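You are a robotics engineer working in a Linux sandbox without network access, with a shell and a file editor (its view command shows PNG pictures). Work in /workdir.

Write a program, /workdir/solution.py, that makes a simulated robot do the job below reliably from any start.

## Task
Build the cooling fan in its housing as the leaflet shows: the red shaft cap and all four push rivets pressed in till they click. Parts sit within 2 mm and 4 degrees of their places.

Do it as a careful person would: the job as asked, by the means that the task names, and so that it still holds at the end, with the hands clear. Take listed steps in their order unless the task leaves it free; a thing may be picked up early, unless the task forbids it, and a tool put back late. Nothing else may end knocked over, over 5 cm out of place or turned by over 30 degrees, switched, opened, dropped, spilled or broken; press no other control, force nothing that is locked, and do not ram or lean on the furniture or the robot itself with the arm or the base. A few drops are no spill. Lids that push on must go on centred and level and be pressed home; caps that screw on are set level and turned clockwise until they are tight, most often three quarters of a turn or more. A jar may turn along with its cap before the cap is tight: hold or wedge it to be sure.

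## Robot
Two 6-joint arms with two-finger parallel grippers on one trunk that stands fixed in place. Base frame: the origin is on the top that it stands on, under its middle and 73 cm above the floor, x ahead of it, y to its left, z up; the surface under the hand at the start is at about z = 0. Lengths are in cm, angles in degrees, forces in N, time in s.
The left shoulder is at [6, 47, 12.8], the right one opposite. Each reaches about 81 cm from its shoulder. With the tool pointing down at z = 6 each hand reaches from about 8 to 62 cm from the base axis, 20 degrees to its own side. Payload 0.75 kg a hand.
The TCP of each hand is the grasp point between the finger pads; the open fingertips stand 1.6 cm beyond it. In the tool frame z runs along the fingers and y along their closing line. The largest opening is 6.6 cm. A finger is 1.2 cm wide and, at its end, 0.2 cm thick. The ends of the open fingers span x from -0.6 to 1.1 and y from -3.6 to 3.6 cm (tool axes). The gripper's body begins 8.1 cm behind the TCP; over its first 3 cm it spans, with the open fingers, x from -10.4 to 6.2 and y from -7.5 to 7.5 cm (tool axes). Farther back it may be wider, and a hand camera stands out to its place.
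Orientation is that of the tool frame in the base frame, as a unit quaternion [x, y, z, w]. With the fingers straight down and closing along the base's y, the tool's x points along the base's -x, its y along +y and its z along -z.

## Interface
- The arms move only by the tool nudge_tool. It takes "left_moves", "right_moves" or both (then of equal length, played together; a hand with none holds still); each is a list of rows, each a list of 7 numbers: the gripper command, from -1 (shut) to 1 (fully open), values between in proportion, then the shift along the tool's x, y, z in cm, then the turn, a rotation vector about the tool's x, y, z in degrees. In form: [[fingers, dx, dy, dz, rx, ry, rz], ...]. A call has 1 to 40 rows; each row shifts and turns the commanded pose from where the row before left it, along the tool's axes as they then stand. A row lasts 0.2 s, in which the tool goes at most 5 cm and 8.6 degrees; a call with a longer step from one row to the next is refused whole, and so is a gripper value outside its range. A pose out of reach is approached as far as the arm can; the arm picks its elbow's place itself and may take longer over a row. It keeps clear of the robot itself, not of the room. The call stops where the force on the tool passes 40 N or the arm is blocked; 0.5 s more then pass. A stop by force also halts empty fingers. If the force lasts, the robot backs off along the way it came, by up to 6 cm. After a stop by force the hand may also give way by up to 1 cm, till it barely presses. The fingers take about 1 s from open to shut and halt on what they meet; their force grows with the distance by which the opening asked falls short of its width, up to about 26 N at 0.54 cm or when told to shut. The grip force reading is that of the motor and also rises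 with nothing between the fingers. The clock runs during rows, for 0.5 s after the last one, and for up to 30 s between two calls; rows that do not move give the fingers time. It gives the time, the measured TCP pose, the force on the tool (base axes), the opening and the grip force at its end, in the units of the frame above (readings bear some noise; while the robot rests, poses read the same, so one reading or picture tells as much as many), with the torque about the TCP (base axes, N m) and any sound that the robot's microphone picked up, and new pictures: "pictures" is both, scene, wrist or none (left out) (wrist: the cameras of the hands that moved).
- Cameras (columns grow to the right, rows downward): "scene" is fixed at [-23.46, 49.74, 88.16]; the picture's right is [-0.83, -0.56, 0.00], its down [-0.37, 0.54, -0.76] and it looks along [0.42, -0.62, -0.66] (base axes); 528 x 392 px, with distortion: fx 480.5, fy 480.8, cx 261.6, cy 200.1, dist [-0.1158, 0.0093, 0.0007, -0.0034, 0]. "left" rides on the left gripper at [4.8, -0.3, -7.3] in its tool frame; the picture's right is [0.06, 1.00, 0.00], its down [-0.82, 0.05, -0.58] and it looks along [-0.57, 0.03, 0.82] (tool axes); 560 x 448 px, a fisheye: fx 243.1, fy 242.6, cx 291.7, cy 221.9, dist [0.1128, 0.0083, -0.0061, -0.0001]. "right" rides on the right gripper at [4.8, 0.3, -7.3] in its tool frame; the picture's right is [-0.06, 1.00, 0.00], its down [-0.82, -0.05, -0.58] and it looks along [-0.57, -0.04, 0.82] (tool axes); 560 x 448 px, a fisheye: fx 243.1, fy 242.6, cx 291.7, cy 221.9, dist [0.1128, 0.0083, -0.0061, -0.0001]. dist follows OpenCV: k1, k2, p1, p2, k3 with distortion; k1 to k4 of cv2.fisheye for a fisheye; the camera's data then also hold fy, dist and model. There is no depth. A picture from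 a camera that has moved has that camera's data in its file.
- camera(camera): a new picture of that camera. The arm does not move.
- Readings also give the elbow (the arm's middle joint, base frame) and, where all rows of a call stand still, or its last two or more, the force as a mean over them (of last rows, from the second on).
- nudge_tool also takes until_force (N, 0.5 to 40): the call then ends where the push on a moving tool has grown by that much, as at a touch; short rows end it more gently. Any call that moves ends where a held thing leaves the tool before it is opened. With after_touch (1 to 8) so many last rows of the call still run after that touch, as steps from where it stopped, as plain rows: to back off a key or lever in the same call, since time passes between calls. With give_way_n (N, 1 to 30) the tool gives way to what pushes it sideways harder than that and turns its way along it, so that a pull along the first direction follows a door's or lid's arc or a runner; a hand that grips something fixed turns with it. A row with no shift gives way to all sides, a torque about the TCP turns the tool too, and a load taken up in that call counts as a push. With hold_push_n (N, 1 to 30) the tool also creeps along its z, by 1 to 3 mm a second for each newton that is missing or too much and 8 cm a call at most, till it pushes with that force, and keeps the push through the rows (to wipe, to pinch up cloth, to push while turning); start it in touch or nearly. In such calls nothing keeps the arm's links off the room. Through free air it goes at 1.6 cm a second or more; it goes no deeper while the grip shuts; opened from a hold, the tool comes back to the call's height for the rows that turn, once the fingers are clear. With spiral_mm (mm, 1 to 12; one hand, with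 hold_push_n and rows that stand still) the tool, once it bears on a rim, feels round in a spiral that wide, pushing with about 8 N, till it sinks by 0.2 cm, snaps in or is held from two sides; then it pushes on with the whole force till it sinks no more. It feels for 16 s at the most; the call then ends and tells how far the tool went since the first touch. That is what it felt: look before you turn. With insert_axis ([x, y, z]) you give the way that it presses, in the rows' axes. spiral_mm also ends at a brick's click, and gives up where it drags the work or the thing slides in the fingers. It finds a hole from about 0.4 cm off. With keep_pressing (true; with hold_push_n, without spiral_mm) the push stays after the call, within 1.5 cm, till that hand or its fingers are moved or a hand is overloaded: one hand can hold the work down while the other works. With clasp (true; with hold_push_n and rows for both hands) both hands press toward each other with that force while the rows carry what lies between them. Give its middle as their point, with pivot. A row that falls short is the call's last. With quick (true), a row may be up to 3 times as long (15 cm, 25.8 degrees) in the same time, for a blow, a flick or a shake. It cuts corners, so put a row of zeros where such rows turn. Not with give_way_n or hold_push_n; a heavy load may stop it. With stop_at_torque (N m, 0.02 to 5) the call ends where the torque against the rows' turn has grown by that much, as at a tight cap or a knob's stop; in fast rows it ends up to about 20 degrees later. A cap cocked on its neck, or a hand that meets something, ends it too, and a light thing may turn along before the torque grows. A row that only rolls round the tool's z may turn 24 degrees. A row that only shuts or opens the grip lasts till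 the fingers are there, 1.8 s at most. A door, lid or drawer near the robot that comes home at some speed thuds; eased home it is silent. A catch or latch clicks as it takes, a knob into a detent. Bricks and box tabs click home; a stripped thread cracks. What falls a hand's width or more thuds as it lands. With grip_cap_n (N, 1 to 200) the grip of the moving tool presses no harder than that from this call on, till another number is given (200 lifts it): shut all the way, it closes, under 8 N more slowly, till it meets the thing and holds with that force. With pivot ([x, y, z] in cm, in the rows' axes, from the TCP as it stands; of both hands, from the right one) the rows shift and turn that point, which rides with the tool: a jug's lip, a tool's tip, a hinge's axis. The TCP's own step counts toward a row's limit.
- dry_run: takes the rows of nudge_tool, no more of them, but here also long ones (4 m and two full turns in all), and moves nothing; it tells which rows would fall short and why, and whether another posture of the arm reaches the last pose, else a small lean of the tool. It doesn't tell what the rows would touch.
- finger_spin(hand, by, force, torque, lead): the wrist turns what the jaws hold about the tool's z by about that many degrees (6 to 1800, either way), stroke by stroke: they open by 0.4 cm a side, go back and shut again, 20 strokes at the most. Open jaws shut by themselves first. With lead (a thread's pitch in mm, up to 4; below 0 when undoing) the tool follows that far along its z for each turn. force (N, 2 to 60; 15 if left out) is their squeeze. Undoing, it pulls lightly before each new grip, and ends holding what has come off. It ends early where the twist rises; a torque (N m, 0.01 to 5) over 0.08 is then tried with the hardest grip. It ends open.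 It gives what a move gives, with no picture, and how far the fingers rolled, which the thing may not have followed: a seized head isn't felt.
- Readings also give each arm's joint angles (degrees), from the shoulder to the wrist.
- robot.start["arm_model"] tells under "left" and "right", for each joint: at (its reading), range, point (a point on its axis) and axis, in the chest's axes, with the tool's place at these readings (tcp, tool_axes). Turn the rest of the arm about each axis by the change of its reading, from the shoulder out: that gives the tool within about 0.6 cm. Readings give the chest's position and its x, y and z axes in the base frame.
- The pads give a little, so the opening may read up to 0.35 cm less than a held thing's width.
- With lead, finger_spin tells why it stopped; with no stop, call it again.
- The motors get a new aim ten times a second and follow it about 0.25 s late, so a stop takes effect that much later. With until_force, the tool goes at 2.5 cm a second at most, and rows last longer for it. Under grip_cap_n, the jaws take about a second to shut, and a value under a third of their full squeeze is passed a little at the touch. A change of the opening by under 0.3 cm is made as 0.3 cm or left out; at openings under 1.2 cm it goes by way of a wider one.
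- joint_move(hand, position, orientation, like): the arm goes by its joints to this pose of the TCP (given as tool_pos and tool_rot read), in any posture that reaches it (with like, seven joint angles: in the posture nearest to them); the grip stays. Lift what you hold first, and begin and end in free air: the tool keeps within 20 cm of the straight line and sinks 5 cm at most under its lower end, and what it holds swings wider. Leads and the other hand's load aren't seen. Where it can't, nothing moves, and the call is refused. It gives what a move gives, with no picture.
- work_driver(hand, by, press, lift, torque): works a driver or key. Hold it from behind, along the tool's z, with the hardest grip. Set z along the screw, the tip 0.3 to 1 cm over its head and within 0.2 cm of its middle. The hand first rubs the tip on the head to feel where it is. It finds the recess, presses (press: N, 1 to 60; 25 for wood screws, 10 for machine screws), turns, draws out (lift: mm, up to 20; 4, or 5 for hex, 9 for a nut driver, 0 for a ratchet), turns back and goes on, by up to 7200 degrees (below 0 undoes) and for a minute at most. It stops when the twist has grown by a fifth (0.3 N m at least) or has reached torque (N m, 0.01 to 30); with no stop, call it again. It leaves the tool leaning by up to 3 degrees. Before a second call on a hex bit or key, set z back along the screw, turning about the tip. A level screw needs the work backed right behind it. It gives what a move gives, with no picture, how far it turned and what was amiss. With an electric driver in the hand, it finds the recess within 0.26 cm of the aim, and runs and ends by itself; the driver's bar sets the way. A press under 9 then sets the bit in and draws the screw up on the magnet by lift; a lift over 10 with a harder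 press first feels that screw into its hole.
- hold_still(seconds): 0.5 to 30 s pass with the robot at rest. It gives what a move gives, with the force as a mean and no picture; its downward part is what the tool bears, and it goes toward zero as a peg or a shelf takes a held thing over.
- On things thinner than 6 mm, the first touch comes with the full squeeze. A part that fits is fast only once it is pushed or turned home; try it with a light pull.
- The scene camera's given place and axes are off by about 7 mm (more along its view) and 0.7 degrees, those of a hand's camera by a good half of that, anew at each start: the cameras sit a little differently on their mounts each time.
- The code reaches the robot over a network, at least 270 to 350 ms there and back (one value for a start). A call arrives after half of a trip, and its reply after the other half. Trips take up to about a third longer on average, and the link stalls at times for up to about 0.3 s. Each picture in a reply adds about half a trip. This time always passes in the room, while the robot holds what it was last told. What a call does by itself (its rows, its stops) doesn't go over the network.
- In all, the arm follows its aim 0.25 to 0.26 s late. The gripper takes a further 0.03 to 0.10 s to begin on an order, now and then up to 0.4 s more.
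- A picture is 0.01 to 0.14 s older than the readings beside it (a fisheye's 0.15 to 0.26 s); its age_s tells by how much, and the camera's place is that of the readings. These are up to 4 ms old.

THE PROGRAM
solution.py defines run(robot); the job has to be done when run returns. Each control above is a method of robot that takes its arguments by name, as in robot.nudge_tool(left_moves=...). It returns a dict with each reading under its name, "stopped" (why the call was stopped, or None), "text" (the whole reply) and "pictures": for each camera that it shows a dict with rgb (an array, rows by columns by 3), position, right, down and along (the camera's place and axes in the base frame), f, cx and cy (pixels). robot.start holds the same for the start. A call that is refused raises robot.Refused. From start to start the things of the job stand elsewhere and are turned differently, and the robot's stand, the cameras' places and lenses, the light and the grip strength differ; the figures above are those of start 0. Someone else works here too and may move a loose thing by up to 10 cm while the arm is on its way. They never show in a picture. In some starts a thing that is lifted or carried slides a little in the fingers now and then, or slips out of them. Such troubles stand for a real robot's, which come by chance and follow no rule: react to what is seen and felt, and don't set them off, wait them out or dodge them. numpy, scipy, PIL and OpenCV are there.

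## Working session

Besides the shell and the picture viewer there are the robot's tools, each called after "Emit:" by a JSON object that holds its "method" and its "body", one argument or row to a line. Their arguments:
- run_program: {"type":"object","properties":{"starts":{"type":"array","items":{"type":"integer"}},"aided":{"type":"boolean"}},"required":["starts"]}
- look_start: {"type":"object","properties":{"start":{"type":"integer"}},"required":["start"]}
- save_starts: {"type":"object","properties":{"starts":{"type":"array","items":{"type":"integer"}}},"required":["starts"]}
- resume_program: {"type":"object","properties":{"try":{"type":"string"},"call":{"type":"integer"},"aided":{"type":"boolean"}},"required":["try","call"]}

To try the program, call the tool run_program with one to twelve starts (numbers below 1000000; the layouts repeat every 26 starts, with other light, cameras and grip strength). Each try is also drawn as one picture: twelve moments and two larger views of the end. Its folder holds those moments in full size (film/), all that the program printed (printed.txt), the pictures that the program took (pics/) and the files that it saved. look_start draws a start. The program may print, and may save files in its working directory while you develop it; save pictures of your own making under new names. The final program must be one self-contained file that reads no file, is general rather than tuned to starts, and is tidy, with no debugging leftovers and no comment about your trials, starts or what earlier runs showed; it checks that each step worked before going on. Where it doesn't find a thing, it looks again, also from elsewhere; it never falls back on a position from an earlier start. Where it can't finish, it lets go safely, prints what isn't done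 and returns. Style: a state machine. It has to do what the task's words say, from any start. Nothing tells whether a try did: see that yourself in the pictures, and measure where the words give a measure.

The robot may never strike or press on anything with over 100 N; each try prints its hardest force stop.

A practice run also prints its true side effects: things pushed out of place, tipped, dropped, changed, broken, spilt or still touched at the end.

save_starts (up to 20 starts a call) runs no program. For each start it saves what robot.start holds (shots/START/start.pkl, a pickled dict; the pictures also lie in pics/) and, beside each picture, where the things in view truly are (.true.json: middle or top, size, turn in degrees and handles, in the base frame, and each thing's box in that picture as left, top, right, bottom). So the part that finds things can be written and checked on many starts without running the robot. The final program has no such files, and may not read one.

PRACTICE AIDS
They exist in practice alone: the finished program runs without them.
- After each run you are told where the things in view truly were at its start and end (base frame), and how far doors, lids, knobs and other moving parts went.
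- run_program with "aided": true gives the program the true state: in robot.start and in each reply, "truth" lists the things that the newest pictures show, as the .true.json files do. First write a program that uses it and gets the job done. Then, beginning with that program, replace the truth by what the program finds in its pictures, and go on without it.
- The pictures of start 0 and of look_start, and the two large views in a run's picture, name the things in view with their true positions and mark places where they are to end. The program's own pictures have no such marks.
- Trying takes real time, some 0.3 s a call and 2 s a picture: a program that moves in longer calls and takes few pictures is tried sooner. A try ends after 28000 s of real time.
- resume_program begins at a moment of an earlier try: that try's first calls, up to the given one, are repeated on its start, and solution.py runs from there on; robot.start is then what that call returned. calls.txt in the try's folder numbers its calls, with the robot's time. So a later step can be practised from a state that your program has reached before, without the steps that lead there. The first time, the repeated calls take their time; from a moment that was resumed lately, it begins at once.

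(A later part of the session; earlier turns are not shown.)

```bash
cd /workdir && python dev/summ.py 028 | grep -v dry_run | head -120
```

```text
028_start12 END 547 cpu 58 The fan is built. {'SEEK': 2, 'RECOVER': 2} snap 12,12,6,9,3 a_cap 0.76 a_gua 0.89 a_riv 0.66 a_rot 0.84 c_cap 0.98 c_gua 0.86 c_hea 0.67 c_hub 0.80 fan 0.67 fanN 16.00 held 0.58
     heard s s s s s
028_start21 END 673 cpu 64 The fan is built. {'SEEK': 2, 'RECOVER': 2} snap 12,9,6,6,6 a_cap 0.86 a_gua 0.95 a_riv 0.68 a_rot 0.87 c_cap 0.98 c_gua 0.91 c_hea 0.79 c_hub 0.85 fan 0.75 fanN 7.00 held 0.69
     heard s s CARRY:thud s s s
028_start23 END 1462 cpu 893 Not done: 1 of the 4 push rivets. {'SURVEY': 9, 'SEEK': 33, 'ALIGN': 6, 'RECOVER': 2} snap 9,12,6,6 a_cap 1.00 a_gua 0.94 a_riv 0.26 a_rot 0.82 c_cap 1.00 c_gua 0.87 c_hea 0.71 c_hub 0.85 fan 0.71 fanN 15.00 held 0.65
     heard s s s s
       !! TROUBLE 280 stopped in row 35 (right hand): the held thing left the tool; the comm | width 0.0 | ['stopped in row 35 (right hand): the held']
028_start25 END 605 cpu 79 The fan is built. {'SEEK': 3, 'ALIGN': 8, 'PUSH_HOME': 1, 'RECOVER': 2} snap 12,12,9,6,6 a_cap 0.83 a_gua 0.96 a_riv 0.20 a_rot 0.89 c_cap 1.00 c_gua 0.90 c_hea 0.67 c_hub 0.93 fan 0.72 fanN 11.00 held 0.58
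     heard s s PUSH_HOME:snap s s
028_start29 END 1083 cpu 309 Not done: shaft cap, finger guard, 4 of the 4 push {'SURVEY': 7, 'SEEK': 28, 'ALIGN': 2, 'RECOVER': 6} snap  a_cap 0.31 a_rot 0.83 c_hub 0.90 fan 0.99 fanN 45.00 held 0.79
     heard 
       !! TROUBLE 267 the fingers have missed their hold | width 2.1 | []
       !! TROUBLE 306 the fingers have missed their hold | width 2.69 | []
       !! TROUBLE 431 the fingers have missed their hold | width 2.1 | []
       !! TROUBLE 601 the fingers have missed their hold | width 2.69 | []
       !! TROUBLE 894 the fingers have missed their hold | width 2.41 | []
028_start31 END 878 cpu 299 The fan is built. {'SURVEY': 5, 'SEEK': 11, 'ALIGN': 8, 'RECOVER': 2} snap 19,12,9,6,9 a_cap 0.95 a_gua 0.92 a_riv 0.47 a_rot 0.89 c_cap 1.00 c_gua 0.94 c_hea 0.74 c_hub 0.95 fan 0.74 fanN 23.00 held 0.50
     heard s s s s s
```

View /workdir/runs/028_start23/film.png

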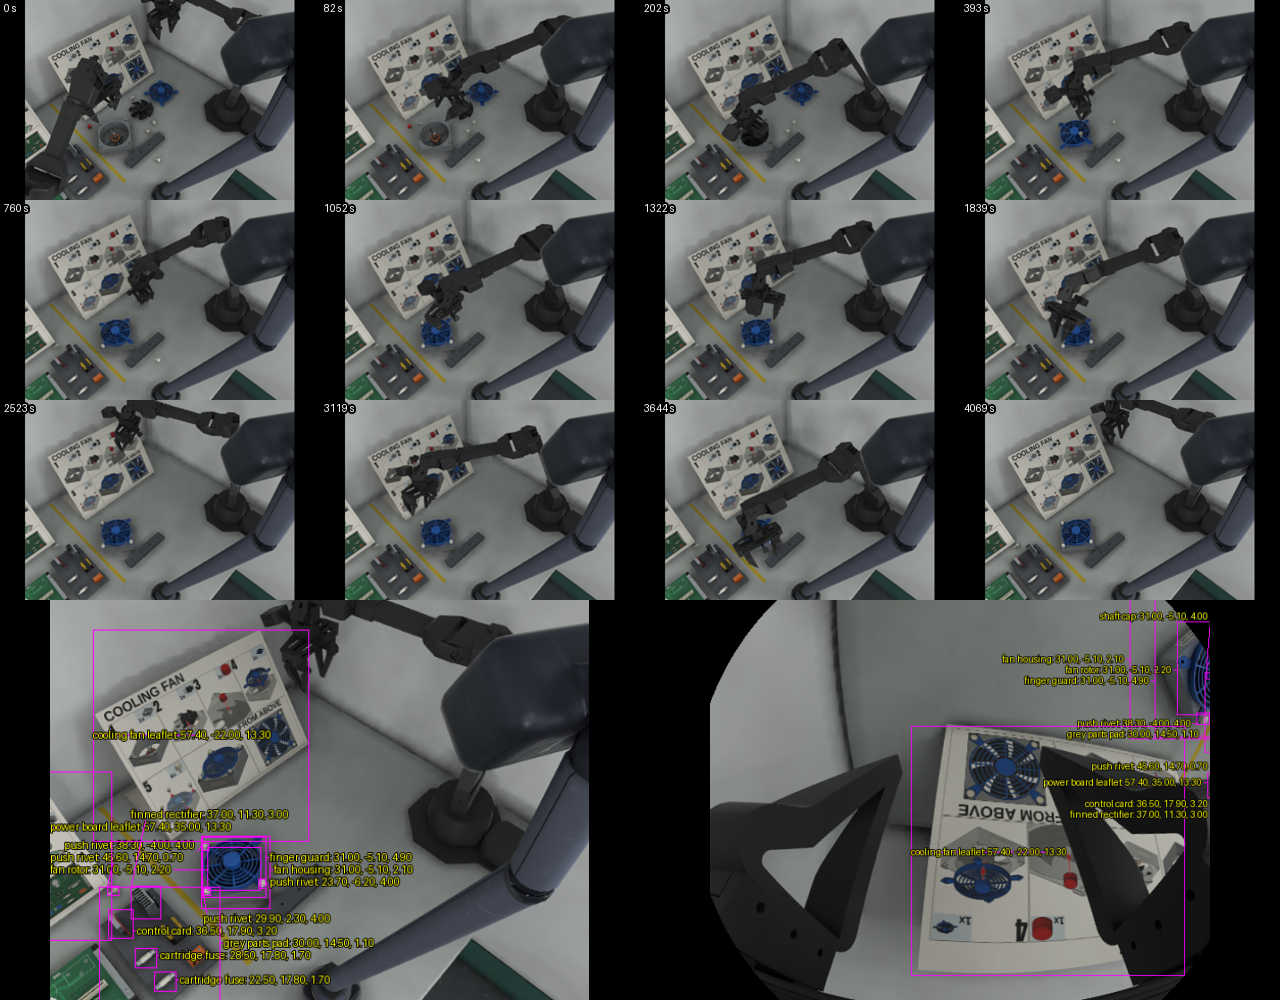

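View /workdir/runs/028_start29/film.png

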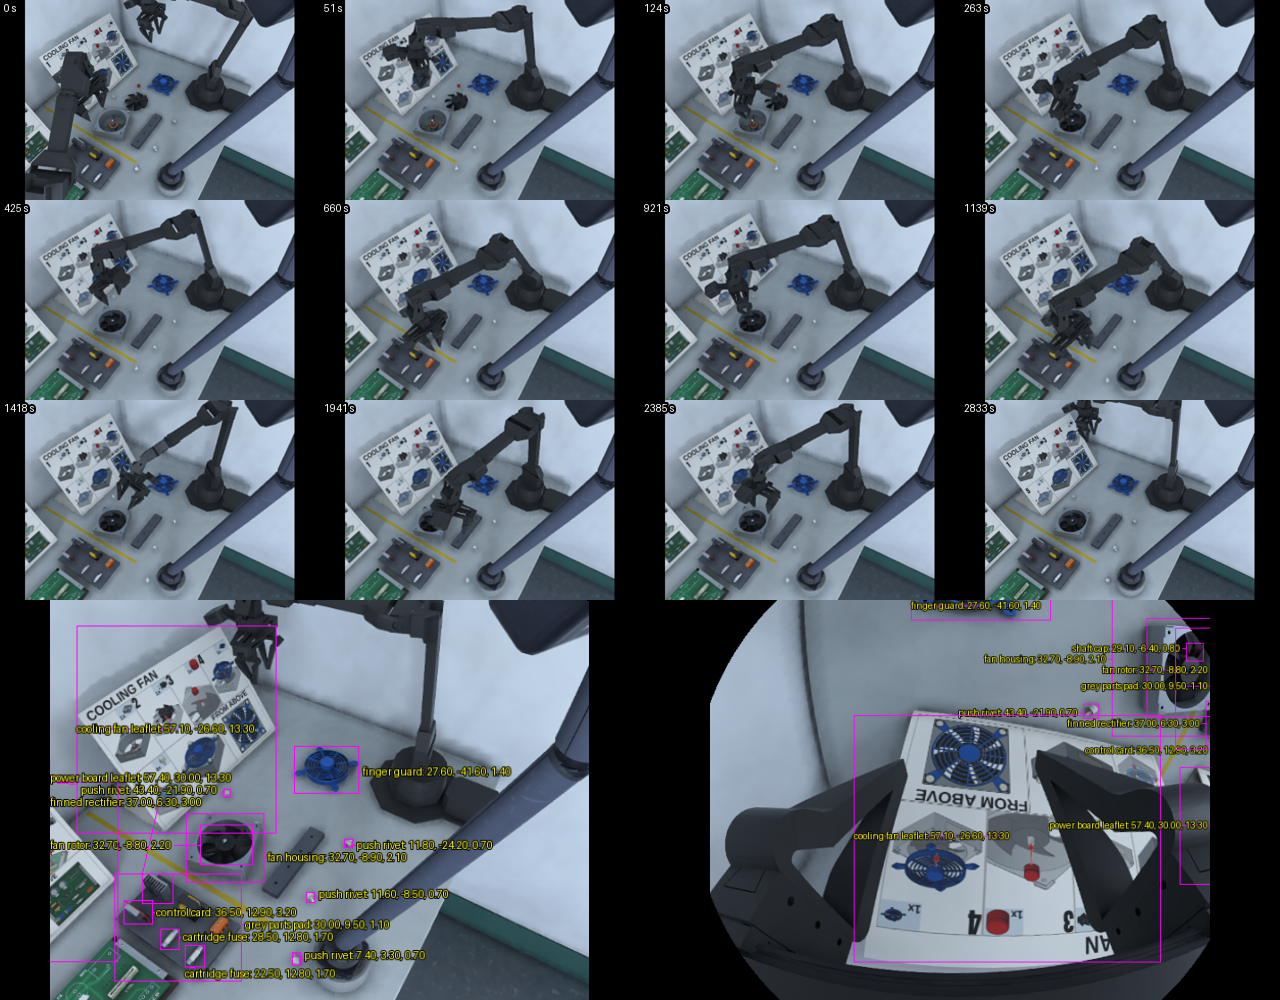

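```bash
cd /workdir && for d in runs/0[012]*_start*; do if [ -f $d/printed.txt ]; then n=$(grep -c "held thing left" $d/printed.txt); if [ "$n" != 0 ]; then echo "$d $(grep 'held thing left' $d/printed.txt | sed 's/: stopped in row/ row/; s/(right.*//' | tr '\n' ';') => $(tail -1 $d/printed.txt | cut -c1-60)"; fi; fi; done; ls -d runs/0*_start* | wc -l; cat dev/ev.py
```

```text
runs/018_start42 ALIGN row 7 ; => Not fitted: finger guard, 4 of the 4 push rivets.
runs/018_start45 CARRY row 9 ; => Not fitted: rotor, shaft cap, finger guard, 4 of the 4 push 
runs/018_start6 GRASP row 6 ;CARRY row 11 ; => Not fitted: rotor, shaft cap, finger guard, 4 of the 4 push 
runs/019_start13 SET_DOWN row 26 ;SET_DOWN row 18 ; => Not fitted: 1 of the 4 push rivets.
runs/019_start9 GRASP row 7 ; => Not fitted: 1 of the 4 push rivets.
runs/021_start35 CARRY row 5 ; => The fan is built.
runs/021_start43 CARRY row 12 ; => The fan is built.
runs/021_start47 CARRY row 18 ;GRASP row 4 ; => The fan is built.
runs/022_start60 SET_DOWN row 3 ; => The fan is built.
runs/022_start68 CARRY row 6 ; => The fan is built.
runs/022_start72 SET_DOWN row 1 ; => The fan is built.
runs/023_start6 CARRY row 20 ; => Not done: 1 of the 4 push rivets.
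runs/024_start96 CARRY row 7 ; => The fan is built.
runs/025_start12 CARRY row 23 ; => Not done: 1 of the 4 push rivets.
runs/027_start12 CARRY row 13 ; => The fan is built.
runs/027_start17 GRASP row 4 ; => The fan is built.
runs/028_start23 CARRY row 35 ; => Not done: 1 of the 4 push rivets.
106
"""events round troubles: ev.py run [from] [to]"""
import sys,re
lo,hi=int(sys.argv[2]) if len(sys.argv)>2 else 0,int(sys.argv[3]) if len(sys.argv)>3 else 10**6
n=0; pat=sys.argv[4] if len(sys.argv)>4 else 'TROUBLE|hunt|    fit|    true|  grip|APPROACH.*xx|search.*tilt|  down'
for l in open(f'/workdir/runs/{sys.argv[1]}/out.txt'):
    m=re.match(r'(\d+) [A-Z]',l)
    if m: n=int(m.group(1))
    if lo<=n<=hi and re.search(pat,l): print(re.sub(r'\s+',' ',l.replace('[ ','['))[:150])
```

```bash
cd /workdir && cat src/75_parts.py
```

```text
# ---------------------------------------------------------------------------
# The loose parts: how each is recognised, held and fitted
# ---------------------------------------------------------------------------

ANY_WIDTH = (0.25, 2.4)
LEANS = range(-30, 51, 10)
FULL_SQUEEZE, SOFT_SQUEEZE = 200, 9


@dataclass(frozen=True, eq=False)
class Grip:
    tool: np.ndarray                    # the tool's pose
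    opening: float
    widths: tuple                       # between which the fingers read when they hold the part
    cost: float = 0.0
    fits: bool = True                   # whether the part can be put into the fan in this grip
    lie: Optional[np.ndarray] = None    # the pose in which it lays the part down, if that is not its rest
    squeeze: float = FULL_SQUEEZE

    def at(self, frame):
        return replace(self, tool=frame @ self.tool)


@dataclass(frozen=True, eq=False)
class Part:
    name: str
    edges: Callable                     # its edge model
    body: tuple                         # (x, y, radius, low, high) of the cylinders that stand for it
    middle: float                       # the height on its axis by which it is tracked
    tilts: tuple                        # in which it can lie on the table; the first is its rest
    spins: Sequence                     # turns about its axis that look different
    spot: tuple                         # the plan's feature that sets it off, its radius and that of its surround
    mark: Mark
    grips: Sequence                     # for the part at rest over the origin
    held_edges: Callable                # what is seen of it in the hand
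    play: tuple                         # how far it may lie from where it is expected in the hand
    seated_edges: Callable              # what is seen of it in the fan
    seat: float                         # the height of its underside in the finished fan
    seat_turns: Sequence                # the turns in which it fits there
    lifts: tuple                        # heights over the seat at which it is lined up
    steps: tuple                        # heights over the seat by which it is let down
    slack: float                        # the height over the seat under which it has gone in
    release: float                      # the opening that lets go of it in the fan
    seating: tuple                      # how far aside, how high and how tilted it may look when it is in its seat
    small: bool = False                 # the small parts tumble when they fall, and click when they are home

    @cached_property
    def cylinders(self):
        return [np.vstack([ring(radius, z, 24, 0, centre=(x, y))[:, POINT] for z in ends])
                for x, y, radius, *ends in self.body]

    @cached_property
    def outline(self):
        return np.vstack(self.cylinders)

    @cached_property
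    def rest(self):
        return self.lying(self.tilts[0])

    def lying(self, tilt):
        """Its pose on the plane z = 0, with its middle over the origin and its top tilted toward -x."""
        tilted = turn(Y * -tilt) @ shift(z=-self.middle)
        return shift(z=-carry(tilted, self.outline)[:, 2].min()) @ tilted

    def poses(self, tilt):
        """The ways in which it can lie like that, turned about the vertical and about its own axis."""
        directions = range(0, 360, 15 if self.small else 45) if 0 < tilt < 180 else (0,)
        lie = self.lying(tilt)
        return [turn(Z * direction) @ lie @ turn(Z * spin) for direction, spin in product(directions, self.spins)]


def round_grips(height, opening, width):
    """Grips across an upright round part; the steeply leaning ones only serve to fetch it from beside the robot."""
    return [Grip(tool_at([0, 0, height + max(abs(lean) - 24, 0) / 150], yaw, lean), opening,
                 (width - 0.35, width + 0.35), (lean / 20) ** 2, fits=abs(lean) <= 24)
            for yaw, lean in product(range(0, 360, 15), (0, 8, 16, 24, 32, 40, 48, -8, -16, -24, -32))]


def tip_depth(height, opening, lean, roll=0):
    """How far the fingertips can go beyond a point at this height without touching the ground."""
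    low = TIP_HALF_WIDTH * np.sin(np.radians(abs(lean))) + opening / 2 * np.sin(np.radians(abs(roll)))
    return (height - 0.12 - low) / np.cos(np.radians(lean))


def rivet_grips():
    """Grips that fetch a rivet out of a narrow place: across its head or its flange, or, softly, from end to end."""
    kinds = [(0, 0, 2.2, (-15, 0, 15), 0.0), (0, 0, 2.5, (-30, 30), 0.6), (0, 0, 2.5, (-45, 45), 1.0),
             (0.5, 0, 2.2, (-15, 0, 15), 0.4), *((0.59, y, 2.9, (90,), 1.2 + abs(y)) for y in (0, 0.2, -0.2))]
    grips = []
    for x, y, opening, yaws, cost in kinds:
        for yaw, back, lean, roll in product(yaws, (0, 180), LEANS, (0, 7, 14, -7, -14)):
            depth = tip_depth(FLANGE_RADIUS, opening, lean, roll)
            if depth > (0.28 if yaw == 90 else 0.2):
                tool = tool_at([x, y, FLANGE_RADIUS], yaw + back, lean, roll) @ shift(z=depth)
                grips.append(Grip(tool, opening, ANY_WIDTH, cost + (lean / 25) ** 2 + (roll / 12) ** 2, fits=False,
                                  squeeze=SOFT_SQUEEZE if yaw == 90 else FULL_SQUEEZE))
    return grips


def righting_grips(part, tilt):
    """Grips on a small part that has tumbled; by leaning the other way the hand lays it nearer to its rest."""
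    lying = part.lying(tilt)
    middle = carry(lying, Z * part.middle)
    lays = np.array([tool_at([0, 0, 0], 0, lean) for lean in LEANS])
    left_over = max(abs(tilt - part.tilts[0]) - 90, 0)      # a quarter turn is the most that one grip can do
    grips = []
    for yaw, lean, roll, aside in product(range(0, 360, 15), LEANS, (0, 10, -10), (0, 0.3, -0.3)):
        tool = tool_at(middle, yaw, lean, roll) @ shift(aside)
        across = carry(inverse(tool) @ lying, part.outline)[:, 1]
        opening = 0.3 * round((np.ptp(across) + 1) / 0.3)
        depth = min(tip_depth(carry(tool, TIP)[2], opening, lean, roll), 0.35)
        if depth < -0.05:
            continue
        tool = tool @ shift(0, (across.min() + across.max()) / 2, depth)
        held = inverse(tool) @ lying
        short = np.abs(np.degrees(np.arccos(np.clip((lays @ held)[:, 2, 2], -1, 1))) - part.tilts[0]) - left_over
        costs = 2.5 * (1 - np.exp(-(short / 35) ** 2)) + (np.array(LEANS) / 70) ** 2
        lay = lays[costs.argmin()]
        laid = lay @ held
        lowest = min(carry(laid, part.outline)[:, 2].min(), -0.12 - TIP_HALF_WIDTH * abs(lay[2, 0]))
        askew = min(held[1, 2] ** 2, 1 - held[1, 2] ** 2)
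        shallow = 6 * max(0.2 - depth, 0)
        cost = costs.min() + 9 * askew + shallow + (lean / 70) ** 2 + (roll / 12) ** 2 + 2 * abs(aside)
        grips.append(Grip(tool, opening, ANY_WIDTH, cost, False, placed(0, 0, -lowest, -heading(-laid[:3, 2])) @ laid))
    return grips


LEANING_GRIP = Grip(tool_at([0.07, 0, 0.58], 0, 54), 2.2, (1.0, 1.45))     # from behind a rivet's head
HOLES = [(HOLE_OFFSET * x, HOLE_OFFSET * y) for x, y in product((1, -1), repeat=2)]

ROTOR = Part(
    name="rotor", edges=rotor_edges, body=((0, 0, ROTOR_RADIUS, 0, BLADE_TOP), (0, 0, HUB_RADIUS, 0, HUB_TOP)),
    middle=HUB_TOP, tilts=(0,), spins=range(-25, 26, 5), spot=("darkness", 4.5, 6.5),
    mark=Mark(HUB_RADIUS, 0, GREY, 0.15, 6),
    grips=round_grips(1.8, 5.6, 4.08), held_edges=rotor_edges, play=(0.3, 0.1, 0.3, 2, 4, 4),
    seated_edges=hub_edges, seat=ROTOR_SEAT, seat_turns=range(0, 360, 15),
    lifts=(4.1, 3.6), steps=(3.1, 2.7, 2.2, 1.0, 0.4, 0.0, -0.25), slack=0.45, release=5.2,
    seating=(0.4, 0.3, 3))
CAP = Part(
    name="shaft cap", edges=cap_edges, body=((0, 0, CAP_RADIUS, 0, CAP_TOP),),
    middle=CAP_TOP / 2, tilts=(0, 90, 180), spins=(0,), spot=("redness", 0.7, 1.5),
    mark=Mark(CAP_RADIUS, -1, RED, 0.42, 1.8, 0.15),
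    grips=round_grips(0.35, 2.6, 1.5), held_edges=cap_edges, play=(0.2, 0.1, 0.1, 0.5, 1.5, 0.1),
    seated_edges=cap_edges, seat=CAP_SEAT, seat_turns=range(0, 360, 15),
    lifts=(1.5, 1.05), steps=(0.7, 0.35, 0.1), slack=0.45, release=2.6,
    seating=(0.4, 0.75, 20), small=True)
GUARD = Part(
    name="finger guard", edges=guard_edges,
    body=((0, 0, GUARD_RADIUS, 0, GUARD_TOP), (0, 0, KNOB_RADIUS, 0, KNOB_TOP),
          *((x, y, 1.0, 0, EAR_TOP) for x, y in HOLES)),
    middle=KNOB_TOP, tilts=(0,), spins=range(-44, 45, 4), spot=("blueness", 5.0, 7.5),
    mark=Mark(KNOB_RADIUS, -1, BLUE, 0.15, 6),
    grips=round_grips(1.95, 5.0, 3.16), held_edges=guard_edges, play=(0.3, 0.1, 0.3, 2, 4, 4),
    seated_edges=guard_edges, seat=GUARD_SEAT, seat_turns=range(0, 360, 90),
    lifts=(1.8, 1.3), steps=(0.9, 0.6, 0.3, 0.0, -0.3), slack=0.19, release=4.4,
    seating=(0.2, 0.12, 1.2))
RIVET = Part(
    name="push rivet", edges=rivet_edges,
    body=((0, 0, FLANGE_RADIUS, 0, HEAD_TOP), (0, 0, SHANK_RADIUS, -SHANK_LENGTH, 0)),
    middle=HEAD_TOP / 2, tilts=(90, 180), spins=(0,), spot=("gleam", 0.5, 1.3),
    mark=Mark(HEAD_RADIUS, -1, CREAM, 0.33, 2.1, 0.45),
    grips=rivet_grips(), held_edges=head_edges, play=(0.3, 0.2, 0.01, 0.01, 0.01, 0.01),
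    seated_edges=head_edges, seat=RIVET_SEAT, seat_turns=range(0, 360, 4),
    lifts=(1.9, 1.5), steps=(1.1, 0.8, 0.5, 0.2, -0.1), slack=0.85, release=1.9,
    seating=(0.4, 1.15, 20), small=True)
STEPS = [ROTOR, CAP, GUARD] + [RIVET] * len(HOLES)


class Thing:
    """A loose part: flat on the table or, after a fall, in any pose."""

    def __init__(self, part, where, share=1.0):
        self.part = part
        self.share = share
        self.put(where)

    def put(self, where, settle=False):
        """Note its pose; with settle, the pose on the table that it will fall into from there."""
        part, middle = self.part, carry(where, Z * self.part.middle)
        tilt = angle_between(where[:3, 2], Z)
        stable = min(part.tilts, key=lambda other: abs(other - tilt))
        height = middle[2] - carry(part.lying(stable), Z * part.middle)[2]
        self.flat = settle or (height < 0.4 and abs(tilt - stable) < (15 if part.small else 3))
        self.tilt = stable if self.flat else tilt
        lie = part.lying(self.tilt)
        ground = np.clip(height, -0.12, 0.12) if self.flat else middle[2] - carry(lie, Z * part.middle)[2]
        self.place = placed(*middle[:2], ground, heading(-where[:3, 2] if 0 < self.tilt < 180 else where[:3, 0]))
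        self.pose = self.place @ lie if self.flat or part.small else where

    def solids(self):
        found = []
        for cylinder in self.part.cylinders:
            points = carry(inverse(self.place) @ self.pose, cylinder)
            low, high = points.min(0), points.max(0)
            half = (high - low)[:2] / 2
            rounding = half.min() * max(abs(self.pose[2, 2]), 0.3)
            found.append(Solid(self.place @ shift(*low[:2] + half), *half, high[2], rounding))
        return found

    def grips(self):
        if self.part.small and abs(self.tilt - self.part.tilts[0]) > 15:
            return [grip.at(self.place) for grip in righting_grips(self.part, self.tilt)]
        frame = self.pose @ inverse(self.part.rest)
        return [grip.at(frame) for grip in self.part.grips]

    def sight(self, view):
        """Its fit in a view from near by."""
        if not self.flat:
            return search([view], self.part.edges, [self.pose], 16, (1, 1, 0.1, 3, 3, 3))
        rough = locate(self.part, [view], self.place, 16)
        fine = locate(self.part, [view], Thing(self.part, rough.pose).place, 5)
        return best_fit([rough, fine])


def locate(part, views, place, window):
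    """The best fit of a part that lies flat on the table near a place."""
    reaches = (4, 3, 2, 2) if window > 5 else (3, 2, 2)
    return best_fit(search(views, part.edges, [place @ lie for lie in part.poses(tilt)], window,
                           (1, 1, 0.12, 0.7, 0.7, 12), reaches) for tilt in part.tilts)


def hunt(part, views, centre, screens, supports):
    """Fits of the parts of one kind that lie near a centre in any pose, the best first."""
    poses = [pose(lie[:3, :3]) @ shift(z=-part.middle)
             for tilt in (range(0, 181, 20) if part.small else (0, 12, 24, 38)) for lie in part.poses(tilt)]
    fits = []
    for point in [*sweep(views, part.mark, centre, screens, supports)[:8], np.r_[centre, 0.6]]:
        clear = [view for view in best_views(views, point, len(views)) if in_sight(view, point, screens)][:6]
        if len(clear) < 2:
            continue
        middle = point
        for window in (10, 4):
            fit = search(clear, part.edges, [shift(*middle) @ guess for guess in poses], window,
                         (0.5, 0.5, 0.5, 15, 15, 15), (6, 4, 3, 2, 2))
            middle = carry(fit.pose, Z * part.middle)
        propped = any(solid.distance(carry(fit.pose, part.outline)).min() < 0.4 for solid in supports)
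        if middle[2] < part.middle + 1 or not propped:
            flat = best_fit(locate(part, clear, placed(*near[:2]), 8) for near in (point, middle))
            fit = fit if propped and fit.share > flat.share + 0.12 else flat
        if all(solid.distance(carry(fit.pose, Z * part.middle)) > 0.25 for solid in screens):
            fits.append(fit)
    fits.sort(key=lambda fit: -fit.share)
    return [fit for rank, fit in enumerate(fits) if all(apart(fit.pose, better.pose) > 0.8 for better in fits[:rank])]
```

```bash
cd /workdir && cat src/60_room.py src/50_hand.py
```

```text
# ---------------------------------------------------------------------------
# Keeping clear of things, and choosing poses that the arm can take
# ---------------------------------------------------------------------------

JOINT_LOW = np.array([-20.0, -60.0, 36.0, -165.0, 18.0, -168.0])
JOINT_HIGH = np.array([76.0, 66.0, 165.0, 165.0, 120.0, 168.0])
OPEN_ARM = np.array([30.0, 4.0, 83.0])      # the first three joints with the wrist high over the middle of the table
SIDE_ROOM = 10.5                            # the arm keeps within this much to the right of its shoulder


class Solid:
    """A prism that reaches down from its top; its plan is a rectangle with rounded corners, and maybe a bore."""

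    def __init__(self, where, half_x, half_y, top, rounding=0.0, bore=None):
        self.where = where
        self.to_local = inverse(where)
        self.core = np.array([half_x, half_y]) - rounding
        self.top = top
        self.rounding = rounding
        self.bore = bore

    def corners(self):
        half_x, half_y = self.core + self.rounding
        return carry(self.where, lattice([-half_x, half_x], [-half_y, half_y], [0, self.top]))

    def distance(self, points):
        local = carry(self.to_local, points)
        x, y, up = np.abs(local[..., 0]) - self.core[0], np.abs(local[..., 1]) - self.core[1], local[..., 2] - self.top
        aside = np.hypot(np.maximum(x, 0), np.maximum(y, 0)) + np.minimum(np.maximum(x, y), 0) - self.rounding
        if self.bore is not None:
            aside = np.maximum(aside, self.bore - np.hypot(local[..., 0], local[..., 1]))
        return np.hypot(np.maximum(aside, 0), np.maximum(up, 0)) + np.minimum(np.maximum(aside, up), 0)

    def blocks(self, eyes, points):
        """Whether it hides the points from the eyes."""
        start = carry(self.to_local, points)
        ray, half = carry(self.to_local, eyes) - start + 1e-9, self.core + 0.7 * self.rounding
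        low, high = (np.r_[-half, -100] - start) / ray, (np.r_[half, self.top] - start) / ray
        enter, leave = np.minimum(low, high).max(-1), np.maximum(low, high).min(-1)
        hidden = np.maximum(enter, 0) < np.minimum(leave, 1)
        if self.bore is not None:
            hidden &= (enter > 0) | (np.linalg.norm((start + ray * leave[..., None])[..., :2], axis=-1) > self.bore)
        return hidden


def post(where, radius, top):
    return Solid(where, radius, radius, top, radius)


CLUTTER = Solid(np.eye(4), 500, 500, 3.2)   # stands for loose things that may have been moved


def lattice(xs, ys, zs):
    return np.stack(np.meshgrid(xs, ys, zs), -1).reshape(-1, 3)


def hand_points(opening):
    """Points on the outside of the fingers, the gripper's body and the wrist, in the tool frame."""
    fingers = [lattice([TIP[0] - TIP_HALF_WIDTH - 0.352 * back, TIP[0], TIP[0] + TIP_HALF_WIDTH + 0.2 * back],
                       np.array([-1, 1]) * (opening / 2 + TIP_THICKNESS + 0.443 * back), [TIP[2] - back])
               for back in (0, 0.6, 1.3, 2.2, 3.3, 4.6, 6.2, 8.0)]
    return np.vstack([*fingers, lattice([-3.5, 3.0], np.linspace(-7.5, 7.5, 7), [-8.1, -11]),
                      lattice([6.2], [-2, 0, 2], [-8.1, -11]), lattice([-7, -10.4], [-2.5, 0, 2.5], [-9.4, -13]),
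                      lattice([-3.5, 3.5], [-3.5, 3.5], [-15, -19, -23])])


def clearance(tools, opening, solids, load=None):
    """Room, beyond a margin that grows toward the wrist, between the hand at each pose and the solids."""
    points = hand_points(opening)
    margins = np.minimum(0.1 + 0.09 * (TIP[2] - points[:, 2]), 1.2)
    if load is not None:
        points, margins = np.vstack([points, load]), np.r_[margins, np.zeros(len(load))]
    placed_points = points @ np.swapaxes(tools[:, :3, :3], 1, 2) + tools[:, None, :3, 3]
    return np.min([(solid.distance(placed_points) - margins).min(1) for solid in solids], axis=0)


def elbow_room(joints):
    """How far the upper arm, when it leans back, stays inside the room at the side."""
    swing, lean = np.radians(joints[..., 0]), np.radians(joints[..., 1])
    return SIDE_ROOM + UPPER_ARM[2] * np.sin(lean) * np.sin(swing) - 3 * np.abs(np.sin(swing)) - 4 * np.cos(swing)


def leeway(joints):
    """How far each joint, and the elbow, is inside its limits; negative out of reach."""
    inside = np.minimum(joints - JOINT_LOW, JOINT_HIGH - joints)
    return np.nan_to_num(np.concatenate([inside, elbow_room(joints)[..., None]], -1), nan=-99)


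def strain(joints):
    """Cost of postures, rising toward the limits and the stretched arm and wrist; infinite beyond them."""
    inside = leeway(joints)
    cost = (np.maximum(1 - inside / [3, 8, 25, 20, 22, 25, 2], 0) ** 2).sum(-1) + 0.2 * (joints[..., 5] / 180) ** 2
    return np.where(inside.min(-1) < 0, np.inf, cost)


def awkwardness(calibration, tools, opening, solids, wanted, load=None):
    """Cost of tool poses: the arm's strain, and how far they fall short of the room wanted."""
    cost = strain(calibration.joints(tools))
    possible = np.isfinite(cost)
    if possible.any():
        room = clearance(tools[possible], opening, solids, load)
        cost[possible] += np.where(room < -0.25, np.inf, 4 * np.maximum(1 - room / wanted, 0) ** 3)
    return cost


def raised(calibration, joints, level, pull):
    """The posture with the fingertips at least at a level, drawn toward the middle of the arm's reach."""
    tool = calibration.tool(joints)
    rise = max(level - carry(tool, TIP)[2], 0)
    outward = (carry(tool, -WRIST_TO_TCP * Z) - calibration.arm.shoulder) * [1, 1, 0]
    drawn = unit(outward) * np.clip(36 - np.linalg.norm(outward), -pull * rise, pull * rise)
    return calibration.joints(shift(*drawn + Z * rise) @ tool)


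def routes(calibration, start, end, opening, solids, load, widening):
    """Paths of joint readings, lowest first, whose room from the solids widens at this rate from their two ends."""
    for level, pull in ((0, 0), (6, 0), (9, 0), (9, 0.8), (12, 0), (12, 0.8), (16, 0.8), (21, 0.8), (26, 0.8)):
        corners = np.array([start, raised(calibration, start, level, pull), raised(calibration, end, level, pull), end])
        if leeway(corners[1:3]).min() < min(leeway(start).min() - 1, -4):
            continue
        path = np.vstack([np.linspace(a, b, int(np.abs(b - a).max() / 2) + 2) for a, b in zip(corners, corners[1:])])
        tools = np.array([calibration.tool(joints) for joints in path])
        room, places = clearance(tools, opening, solids, load), tools[:, :3, 3]
        needed = [room[k] - 0.15 + widening * np.linalg.norm(places - places[k], axis=1) for k in (0, -1)]
        elbow = elbow_room(path)
        if (room >= np.minimum(np.min(needed, axis=0), 1.5)).all() and elbow.min() >= min(elbow[0], 0) - 0.3:
            yield corners[np.r_[False, np.abs(np.diff(corners, axis=0)).max(1) > 1e-6] | [False, False, False, True]]


# ---------------------------------------------------------------------------
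# Moving the right hand
# ---------------------------------------------------------------------------

FRICTION_PLAY = np.array([0.27, 0.63, 0.52, 0.15, 0.15, 0.25])     # degrees that a joint trails its aim
SAG_AT_REST = np.array([0.0, 0.3, -0.62, 0.0, 0.0, 0.0])
SAG_PER_LEVER = np.array([0.0, 0.027, 0.0, 0.06, 0.03, 0.0])       # degrees for each cm of the hand's lever
JOINT_STIFFNESS = np.array([43.0, 265.0, 227.0, 10.4, 37.1, 10.4])  # N m / rad
HAND_MASS_CENTRE = np.array([0.0, 0.0, -12.0])
MAX_ROWS = 40


class Trouble(Exception):
    """A step cannot go on as planned."""


def read_pose(reply):
    return pose(Rotation.from_quat(reply["right_tool_rot"]).as_matrix(), reply["right_tool_pos"])


class Hand:
    """Takes the hand to true poses, allowing for the joints' friction, sag and reading errors."""

    def __init__(self, robot):
        start = robot.start
        self.robot = robot
        self.arm = Arm(start["chest position"]
                       + np.array(start["arm_model"]["right"]["point"][1]) @ np.array(start["chest axes"]))
        camera = View(start["pictures"]["right"], FULL_OPENING).read_pose
        self.calibration = Calibration(self.arm, inverse(read_pose(start)) @ camera)
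        self.opening = FULL_OPENING
        self.extra_trail = np.zeros((2, 6))
        self.clicks = self.pops = 0             # how often a part has been heard to go home, and to come loose
        self._note(start)
        self.aim = self.joints

    def _note(self, reply):
        self.reply = reply
        self.joints = self.arm.joints(read_pose(reply))
        self.width = reply["right_grip_width"]
        self.support = reply["right_ft_force"][2]
        heard = str(reply.get("heard"))
        self.clicks += heard.count("snap") + heard.count("click")
        self.pops += heard.count("pop")

    @property
    def tool(self):
        return self.calibration.tool(self.joints)

    def _trail(self, joints, sense):
        """By how much the aims must lead joints that turn in this sense (-1 to 1 each)."""
        lever = np.degrees(self.arm.jacobian(joints, HAND_MASS_CENTRE)[2])
        learnt = self.extra_trail[0] * (1 - sense) / 2 + self.extra_trail[1] * (1 + sense) / 2
        return SAG_AT_REST + SAG_PER_LEVER * lever + FRICTION_PLAY * sense + learnt

    def _rows(self, aims):
        tools = [self.arm.tool(aim) for aim in (self.aim, *aims)]
        steps = [inverse(before) @ after for before, after in zip(tools, tools[1:])]
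        fingers = float(np.clip(2 * self.opening / FULL_OPENING - 1, -1, 1))
        return [[fingers, *step[:3, 3].tolist(), *rotation_vector(step[:3, :3]).tolist()] for step in steps]

    def _subdivided(self, start, path, pace):
        """The path in steps of at most pace cm and 2 * pace degrees."""
        steps = []
        for before, after in zip((start, *path), path):
            rate = self.arm.jacobian((before + after) / 2) @ (after - before)
            count = int(max(np.linalg.norm(rate[:3]), np.linalg.norm(rate[3:]) / 2,
                            np.abs(after - before).max() / 3) / pace) + 1
            steps.extend(np.linspace(before, after, count + 1)[1:])
        return np.array(steps)

    def _nudge(self, aims, pictures="none", **options):
        self._note(self.robot.nudge_tool(right_moves=self._rows(aims), pictures=pictures, **options))
        self.aim = aims[-1]
        if self.reply["stopped"]:
            self.aim = self.joints
            raise Trouble(self.reply["stopped"])

    def _send(self, aims):
        aims = self._subdivided(self.aim, aims, 3.6)
        for first in range(0, len(aims), MAX_ROWS):
            self._nudge(aims[first:first + MAX_ROWS])
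            if "short by" in self.reply["text"]:
                raise Trouble("a move fell short")

    def take_aim(self):
        """Aim the arm, in the base frame, at where it stands. Rows only shift an aim, which a contact may alter."""
        aim = self.joints + self._trail(self.joints, np.zeros(6))
        tool = self.arm.tool(aim)
        self._note(self.robot.joint_move(hand="right", position=tool[:3, 3].tolist(),
                                         orientation=Rotation.from_matrix(tool[:3, :3]).as_quat().tolist()))
        self.aim = aim

    def _aims(self, path, pace):
        path = self._subdivided(self.joints, path, pace)
        senses = np.clip(np.diff(path, axis=0, prepend=[self.joints]) / 0.04, -1, 1)
        return np.array([joints + self._trail(joints, sense) for joints, sense in zip(path, senses)]), senses[-1]

    def can_follow(self, path):
        """Whether the robot lets the arm go along this path of joint readings."""
        aims = self._aims(path, 3.0)[0]
        sample = aims[np.unique(np.linspace(0, len(aims) - 1, MAX_ROWS).round().astype(int))]
        return "fall short" not in self.robot.dry_run(right_moves=self._rows(sample))["text"]

    def follow(self, path, pace=3.0, free=True):
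        """Go along a path of joint readings; a move through free air refines the friction estimate."""
        aims, sense = self._aims(path, pace)
        self._send([*aims, aims[-1]])
        if free:
            miss = np.clip(path[-1] - self.joints, -0.5, 0.5)
            self.extra_trail += miss * np.array([0.4 - 0.2 * sense, 0.4 + 0.2 * sense]) * np.abs(sense)
            self.extra_trail = np.clip(self.extra_trail, -0.6, 0.6)

    def line(self, start, target):
        """Joint readings along the straight line between two true poses."""
        step = difference(target, start)
        count = int(np.linalg.norm(step[:3]) / 1.5 + np.linalg.norm(step[3:]) / 5) + 1
        path = self.calibration.joints(np.array([displaced(start, step * (k + 1) / count) for k in range(count)]))
        if np.isnan(path).any():
            raise Trouble("a pose is out of reach")
        return path

    def glide(self, target, pace=1.0, free=True):
        self.follow(self.line(self.tool, target), pace, free)

    def settle(self, target, point=TIP, aside=0.06, upright=0.15, tries=6):
        """Correct the pose until a point that rides with the tool is where the target puts it."""
        for _ in range(tries):
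            miss = carry(target, point) - carry(self.tool, point)
            askew = np.linalg.norm(difference(target, self.tool)[3:]) > 0.8
            if not askew and np.linalg.norm(miss[:2]) < aside and abs(miss[2]) < upright:
                break
            self.glide(target if askew else shift(*miss * [1, 1, abs(miss[2]) > upright / 2]) @ self.tool)

    def bear(self, start, force, point):
        """Add a downward force (N) at a point to the aim start, with nothing sideways."""
        torques = -force * np.degrees(self.arm.jacobian(self.joints, point)[2]) / 100
        aim = start + np.degrees(torques / JOINT_STIFFNESS)
        self._send([*np.linspace(self.aim, aim, 5)[1:], aim])

    def grip(self, opening, **options):
        self.opening = opening
        self._nudge([self.aim] * 2, **options)

    def open(self, opening):
        if opening != self.opening:
            self.grip(opening)

    def look(self):
        self._nudge([self.aim], "wrist")
        return self.calibration.place(View(self.reply["pictures"]["right"], max(self.width, 0)))
```

```bash
cd /workdir && python dev/ev.py 028_start23 262 330 '.' | cut -c1-150 | head -60; cat dev/lib.py | head -60
```

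```text
264 CHOOSE push rivet t=504 
264 APPROACH push rivet t=504 
 go 267 [42. 15. 106. 1. 61. -58.] cost 0.08/0.08 miss [-0.03 -0.01 -0.15] 
 search 268 rivet_edges 50 0.86 at [34.97 -20.99 0.78] tilt 90 d [-0.04 -0.54 0.03] flat 
268 APPROACH push rivet t=510 
 go 270 [ 15. 20. 121. 66. 65. -135.] cost 0.00/0.00 miss [-0.11 0.08 -0.01] 
270 GRASP push rivet t=515 
 settled 1 [0.07 -0.04 0.04] [-0.1 -0.08 0.15] 
 settled 2 [0.04 -0.01 0.02] [0.21 0.01 0.23] 
 grip 276 1.19 33.5 
 T push rivet 34.3 -20.4 3.9 17.0 90 [2.9, 4.8] 
278 CARRY push rivet t=526 
 !! TROUBLE 280 stopped in row 35 (right hand): the held thing left the tool; the comm | width 0.0 | ['stopped in row 35 (right hand): the held'] 
 T push rivet 45.6 14.7 0.7 176.0 90 [-0.1, 1.4] 
280 RECOVER push rivet t=534 
 grip 281 0.0 26.2 
282 SEEK push rivet t=536 
 fan True (array([31.9 , -4.72]), -35) 
 hunt 308 lead [1.16 1.49] cpu 23 
 fit 177 0.58 [1.51 0.46 0.43] tilt 25 
 fit 139 0.51 [5.81 2.59 4.14] tilt 12 
 fit 132 0.46 [6.61 -0.39 4.09] tilt 13 
 fit 137 0.44 [-2.18 5.84 4.31] tilt 68 
 true 
308 CHOOSE push rivet t=620 
308 APPROACH push rivet t=620 
 go 311 [53. 5. 119. 1. 57. 64.] cost 0.34/0.34 miss [-0.07 0.23 0.05] 
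 search 312 rivet_edges 56 0.97 at [26.45 -20.71 0.78] tilt 90 d [-0.03 0.12 0.12] flat 
312 APPROACH push rivet t=651 
 go 314 [52. 5. 120. 1. 57. 63.] cost 0.05/0.05 miss [-0.09 0.11 0.09] 
314 GRASP push rivet t=654 
 settled 1 [-0.07 -0.01 -0.03] [0.51 0.29 0.22] 
 settled 1 [-0.03 0.06 -0.03] [0.27 -0.11 0.27] 
 grip 319 1.19 32.9 
 T push rivet 26.0 -21.0 3.8 -138.0 99 [2.8, 4.7] 
321 SET_DOWN push rivet t=663 
 go 323 [30. 7. 119. 1. 55. 54.] cost 0.34/0.34 miss [0.05 0.13 0.13] 
 lower 324 0.40 [-0.04 -0.06 0.51] [0.9, 1.5, 2.2] 
 lower 325 0.10 [0. -0.04 0.17] [-0.5, 1.2, 2.0] 
 lower 326 -0.10 [0.01 -0.03 -0.04] [1.6, 0.6, 1.8] 
 T push rivet 35.1 -30.2 0.7 -115.0 90 [-0.1, 1.4] 
329 CHOOSE push rivet t=676 
329 APPROACH push rivet t=676 
 go 332 [30. 6. 119. 1. 57. 55.] cost 0.04/0.04 miss [-0.16 -0.11 0.04] 
 search 333 rivet_edges 57 0.98 at [35.61 -30.36 0.68] tilt 90 d [0.26 -0.05 0.06] flat 
import glob,pickle,os,json,time,sys
os.environ.setdefault('OMP_NUM_THREADS','1'); os.environ.setdefault('OPENBLAS_NUM_THREADS','1')
exec(''.join(open(f).read() for f in sorted(glob.glob('/workdir/src/[0-8]*.py'))))
np.set_printoptions(precision=2,suppress=True,linewidth=170)
def rpose(o,h='right'): return pose(Rotation.from_quat(o[h+'_tool_rot']).as_matrix(),o[h+'_tool_pos'])
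def load(run):
    log=pickle.load(open(f'/workdir/runs/{run}/log.pkl','rb')); out=[]; last=None
    for n,k,o in log:
        if 'right_tool_pos' in o: last=o
        if 'right' in o.get('pictures',{}):
            c=View(o['pictures']['right'],last['right_grip_width']); c.rd=last; out.append(c)
    return out,log
def overlay(view,model,where,camera=None,sc=2,half=None,gamma=.75,txt=''):
    local=inverse(view.camera if camera is None else camera)@where; E=moved(model(view,inverse(local)[:3,3]),local); at,n,ok=traced(view,E,view.hidden)
    miss,con=edge_offsets(view,E,at,n,2)
    im=cv2.resize((255*np.clip(view.rgb[:,:,::-1]/255.,0,1)**gamma).astype(np.uint8),None,fx=sc,fy=sc,interpolation=cv2.INTER_CUBIC)
    for u,o,m,c in zip(at,ok,miss,con):
        x,y=np.round((u+.5)*sc-1).astype(int)
        if 0<=x<im.shape[1] and 0<=y<im.shape[0]: im[y:y+2,x:x+2]=(0,255,255) if not o else (0,255,0) if abs(m)<.8 and c>.0125 else (0,0,255)
    if half:
        c=(at.min(0)+at.max(0))/2*sc; h=int(half*sc); im=np.pad(im,((h,h),(h,h),(0,0))); x,y=np.clip(c.astype(int),0,np.array(im.shape[1::-1])-2*h); im=im[y:y+2*h,x:x+2*h].copy()
    cv2.putText(im,txt,(3,12),0,.45,(0,255,255),1)
    return im
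def sheet(ims,cols,fn='/tmp/a.png'):
    h=max(i.shape[0] for i in ims);w=max(i.shape[1] for i in ims)
    ims=[np.pad(i,((0,h-i.shape[0]),(0,w-i.shape[1]),(0,0))) for i in ims]
    while len(ims)%cols: ims.append(np.zeros_like(ims[0]))
    cv2.imwrite(fn,np.vstack([np.hstack(ims[i:i+cols]) for i in range(0,len(ims),cols)]))
ARM=Arm([6,-47,12.8])
def cal0():
    g,m,o=pickle.load(open('/workdir/dev/cal_006_start0.pkl','rb')); c=Calibration(ARM,g); c.mount=m; c.offsets=o; return c
def byname(run,cal):
    views,_=load(run); names=sorted(f[-13:-10] for f in glob.glob(f'/workdir/runs/{run}/pics/*_right.png'))
    return {n:cal.place(v) for n,v in zip(names,views)}
def shapefit(views,make,p0,where,sd,spread=(1,1,.05,.1,.1,5),reaches=(5,4,3,2,2,2),own=(.04,.04,.04,.1,.1,.1),signs=True):
    """joint fit of shape parameters p, a common pose and small per-view corrections"""
    p=np.array(p0,float); n=len(p); x=np.r_[p,np.zeros(6+6*len(views))]
    def local(x,i): return inverse(views[i].camera)@displaced(displaced(where,x[n:n+6]),x[n+6+6*i:n+12+6*i])
    for reach in reaches:
        data=[]
        for i,v in enumerate(views):
            L=local(x,i); eye=inverse(L)[:3,3]; E,keep=make(x[:n],eye); E=moved(E,L); at,nr,ok=traced(v,E,v.hidden); ok&=keep
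            m,c=edge_offsets(v,E,at,nr,reach); w=np.clip((c-.008)/.03,0,1)*ok
            data.append((eye,at+nr*m[:,None],nr,np.sqrt(w)))
        def res(x):
            r=[(x[:n]-p)/sd,x[n:n+6]/spread,x[n+6:]/np.tile(own,len(views))]
            for i,(eye,t,nr,w) in enumerate(data):
                r.append(w*((views[i].pixels(carry(local(x,i),make(x[:n],eye)[0][:,POINT]))-t)*nr).sum(1)/.5)
            return np.concatenate(r)
        x=least_squares(res,x,loss='cauchy',f_scale=reach*.5,max_nfev=8).x
    return x[:n],[views[i].camera@local(x,i) for i in range(len(views))]

sys.path.insert(0,'/workdir/dev')
from replay import full_log
def survey_data(run,first=5,count=8):
    log=full_log(run); g,m,o,toCal=pickle.load(open(f'/workdir/runs/{run}/cal.pkl','rb')); c=Calibration(ARM,g); c.mount=m; c.offsets=o
    views=[];truth={}
    for n,k,r in log:
        if 'right' in r.get('pictures',{}): v=c.place(View(r['pictures']['right'],r['right_grip_width'])); v.file=r['file']; views.append(v)
        for t in r.get('truth') or []: truth[(t['name'],tuple(t['centre']))]=t
```

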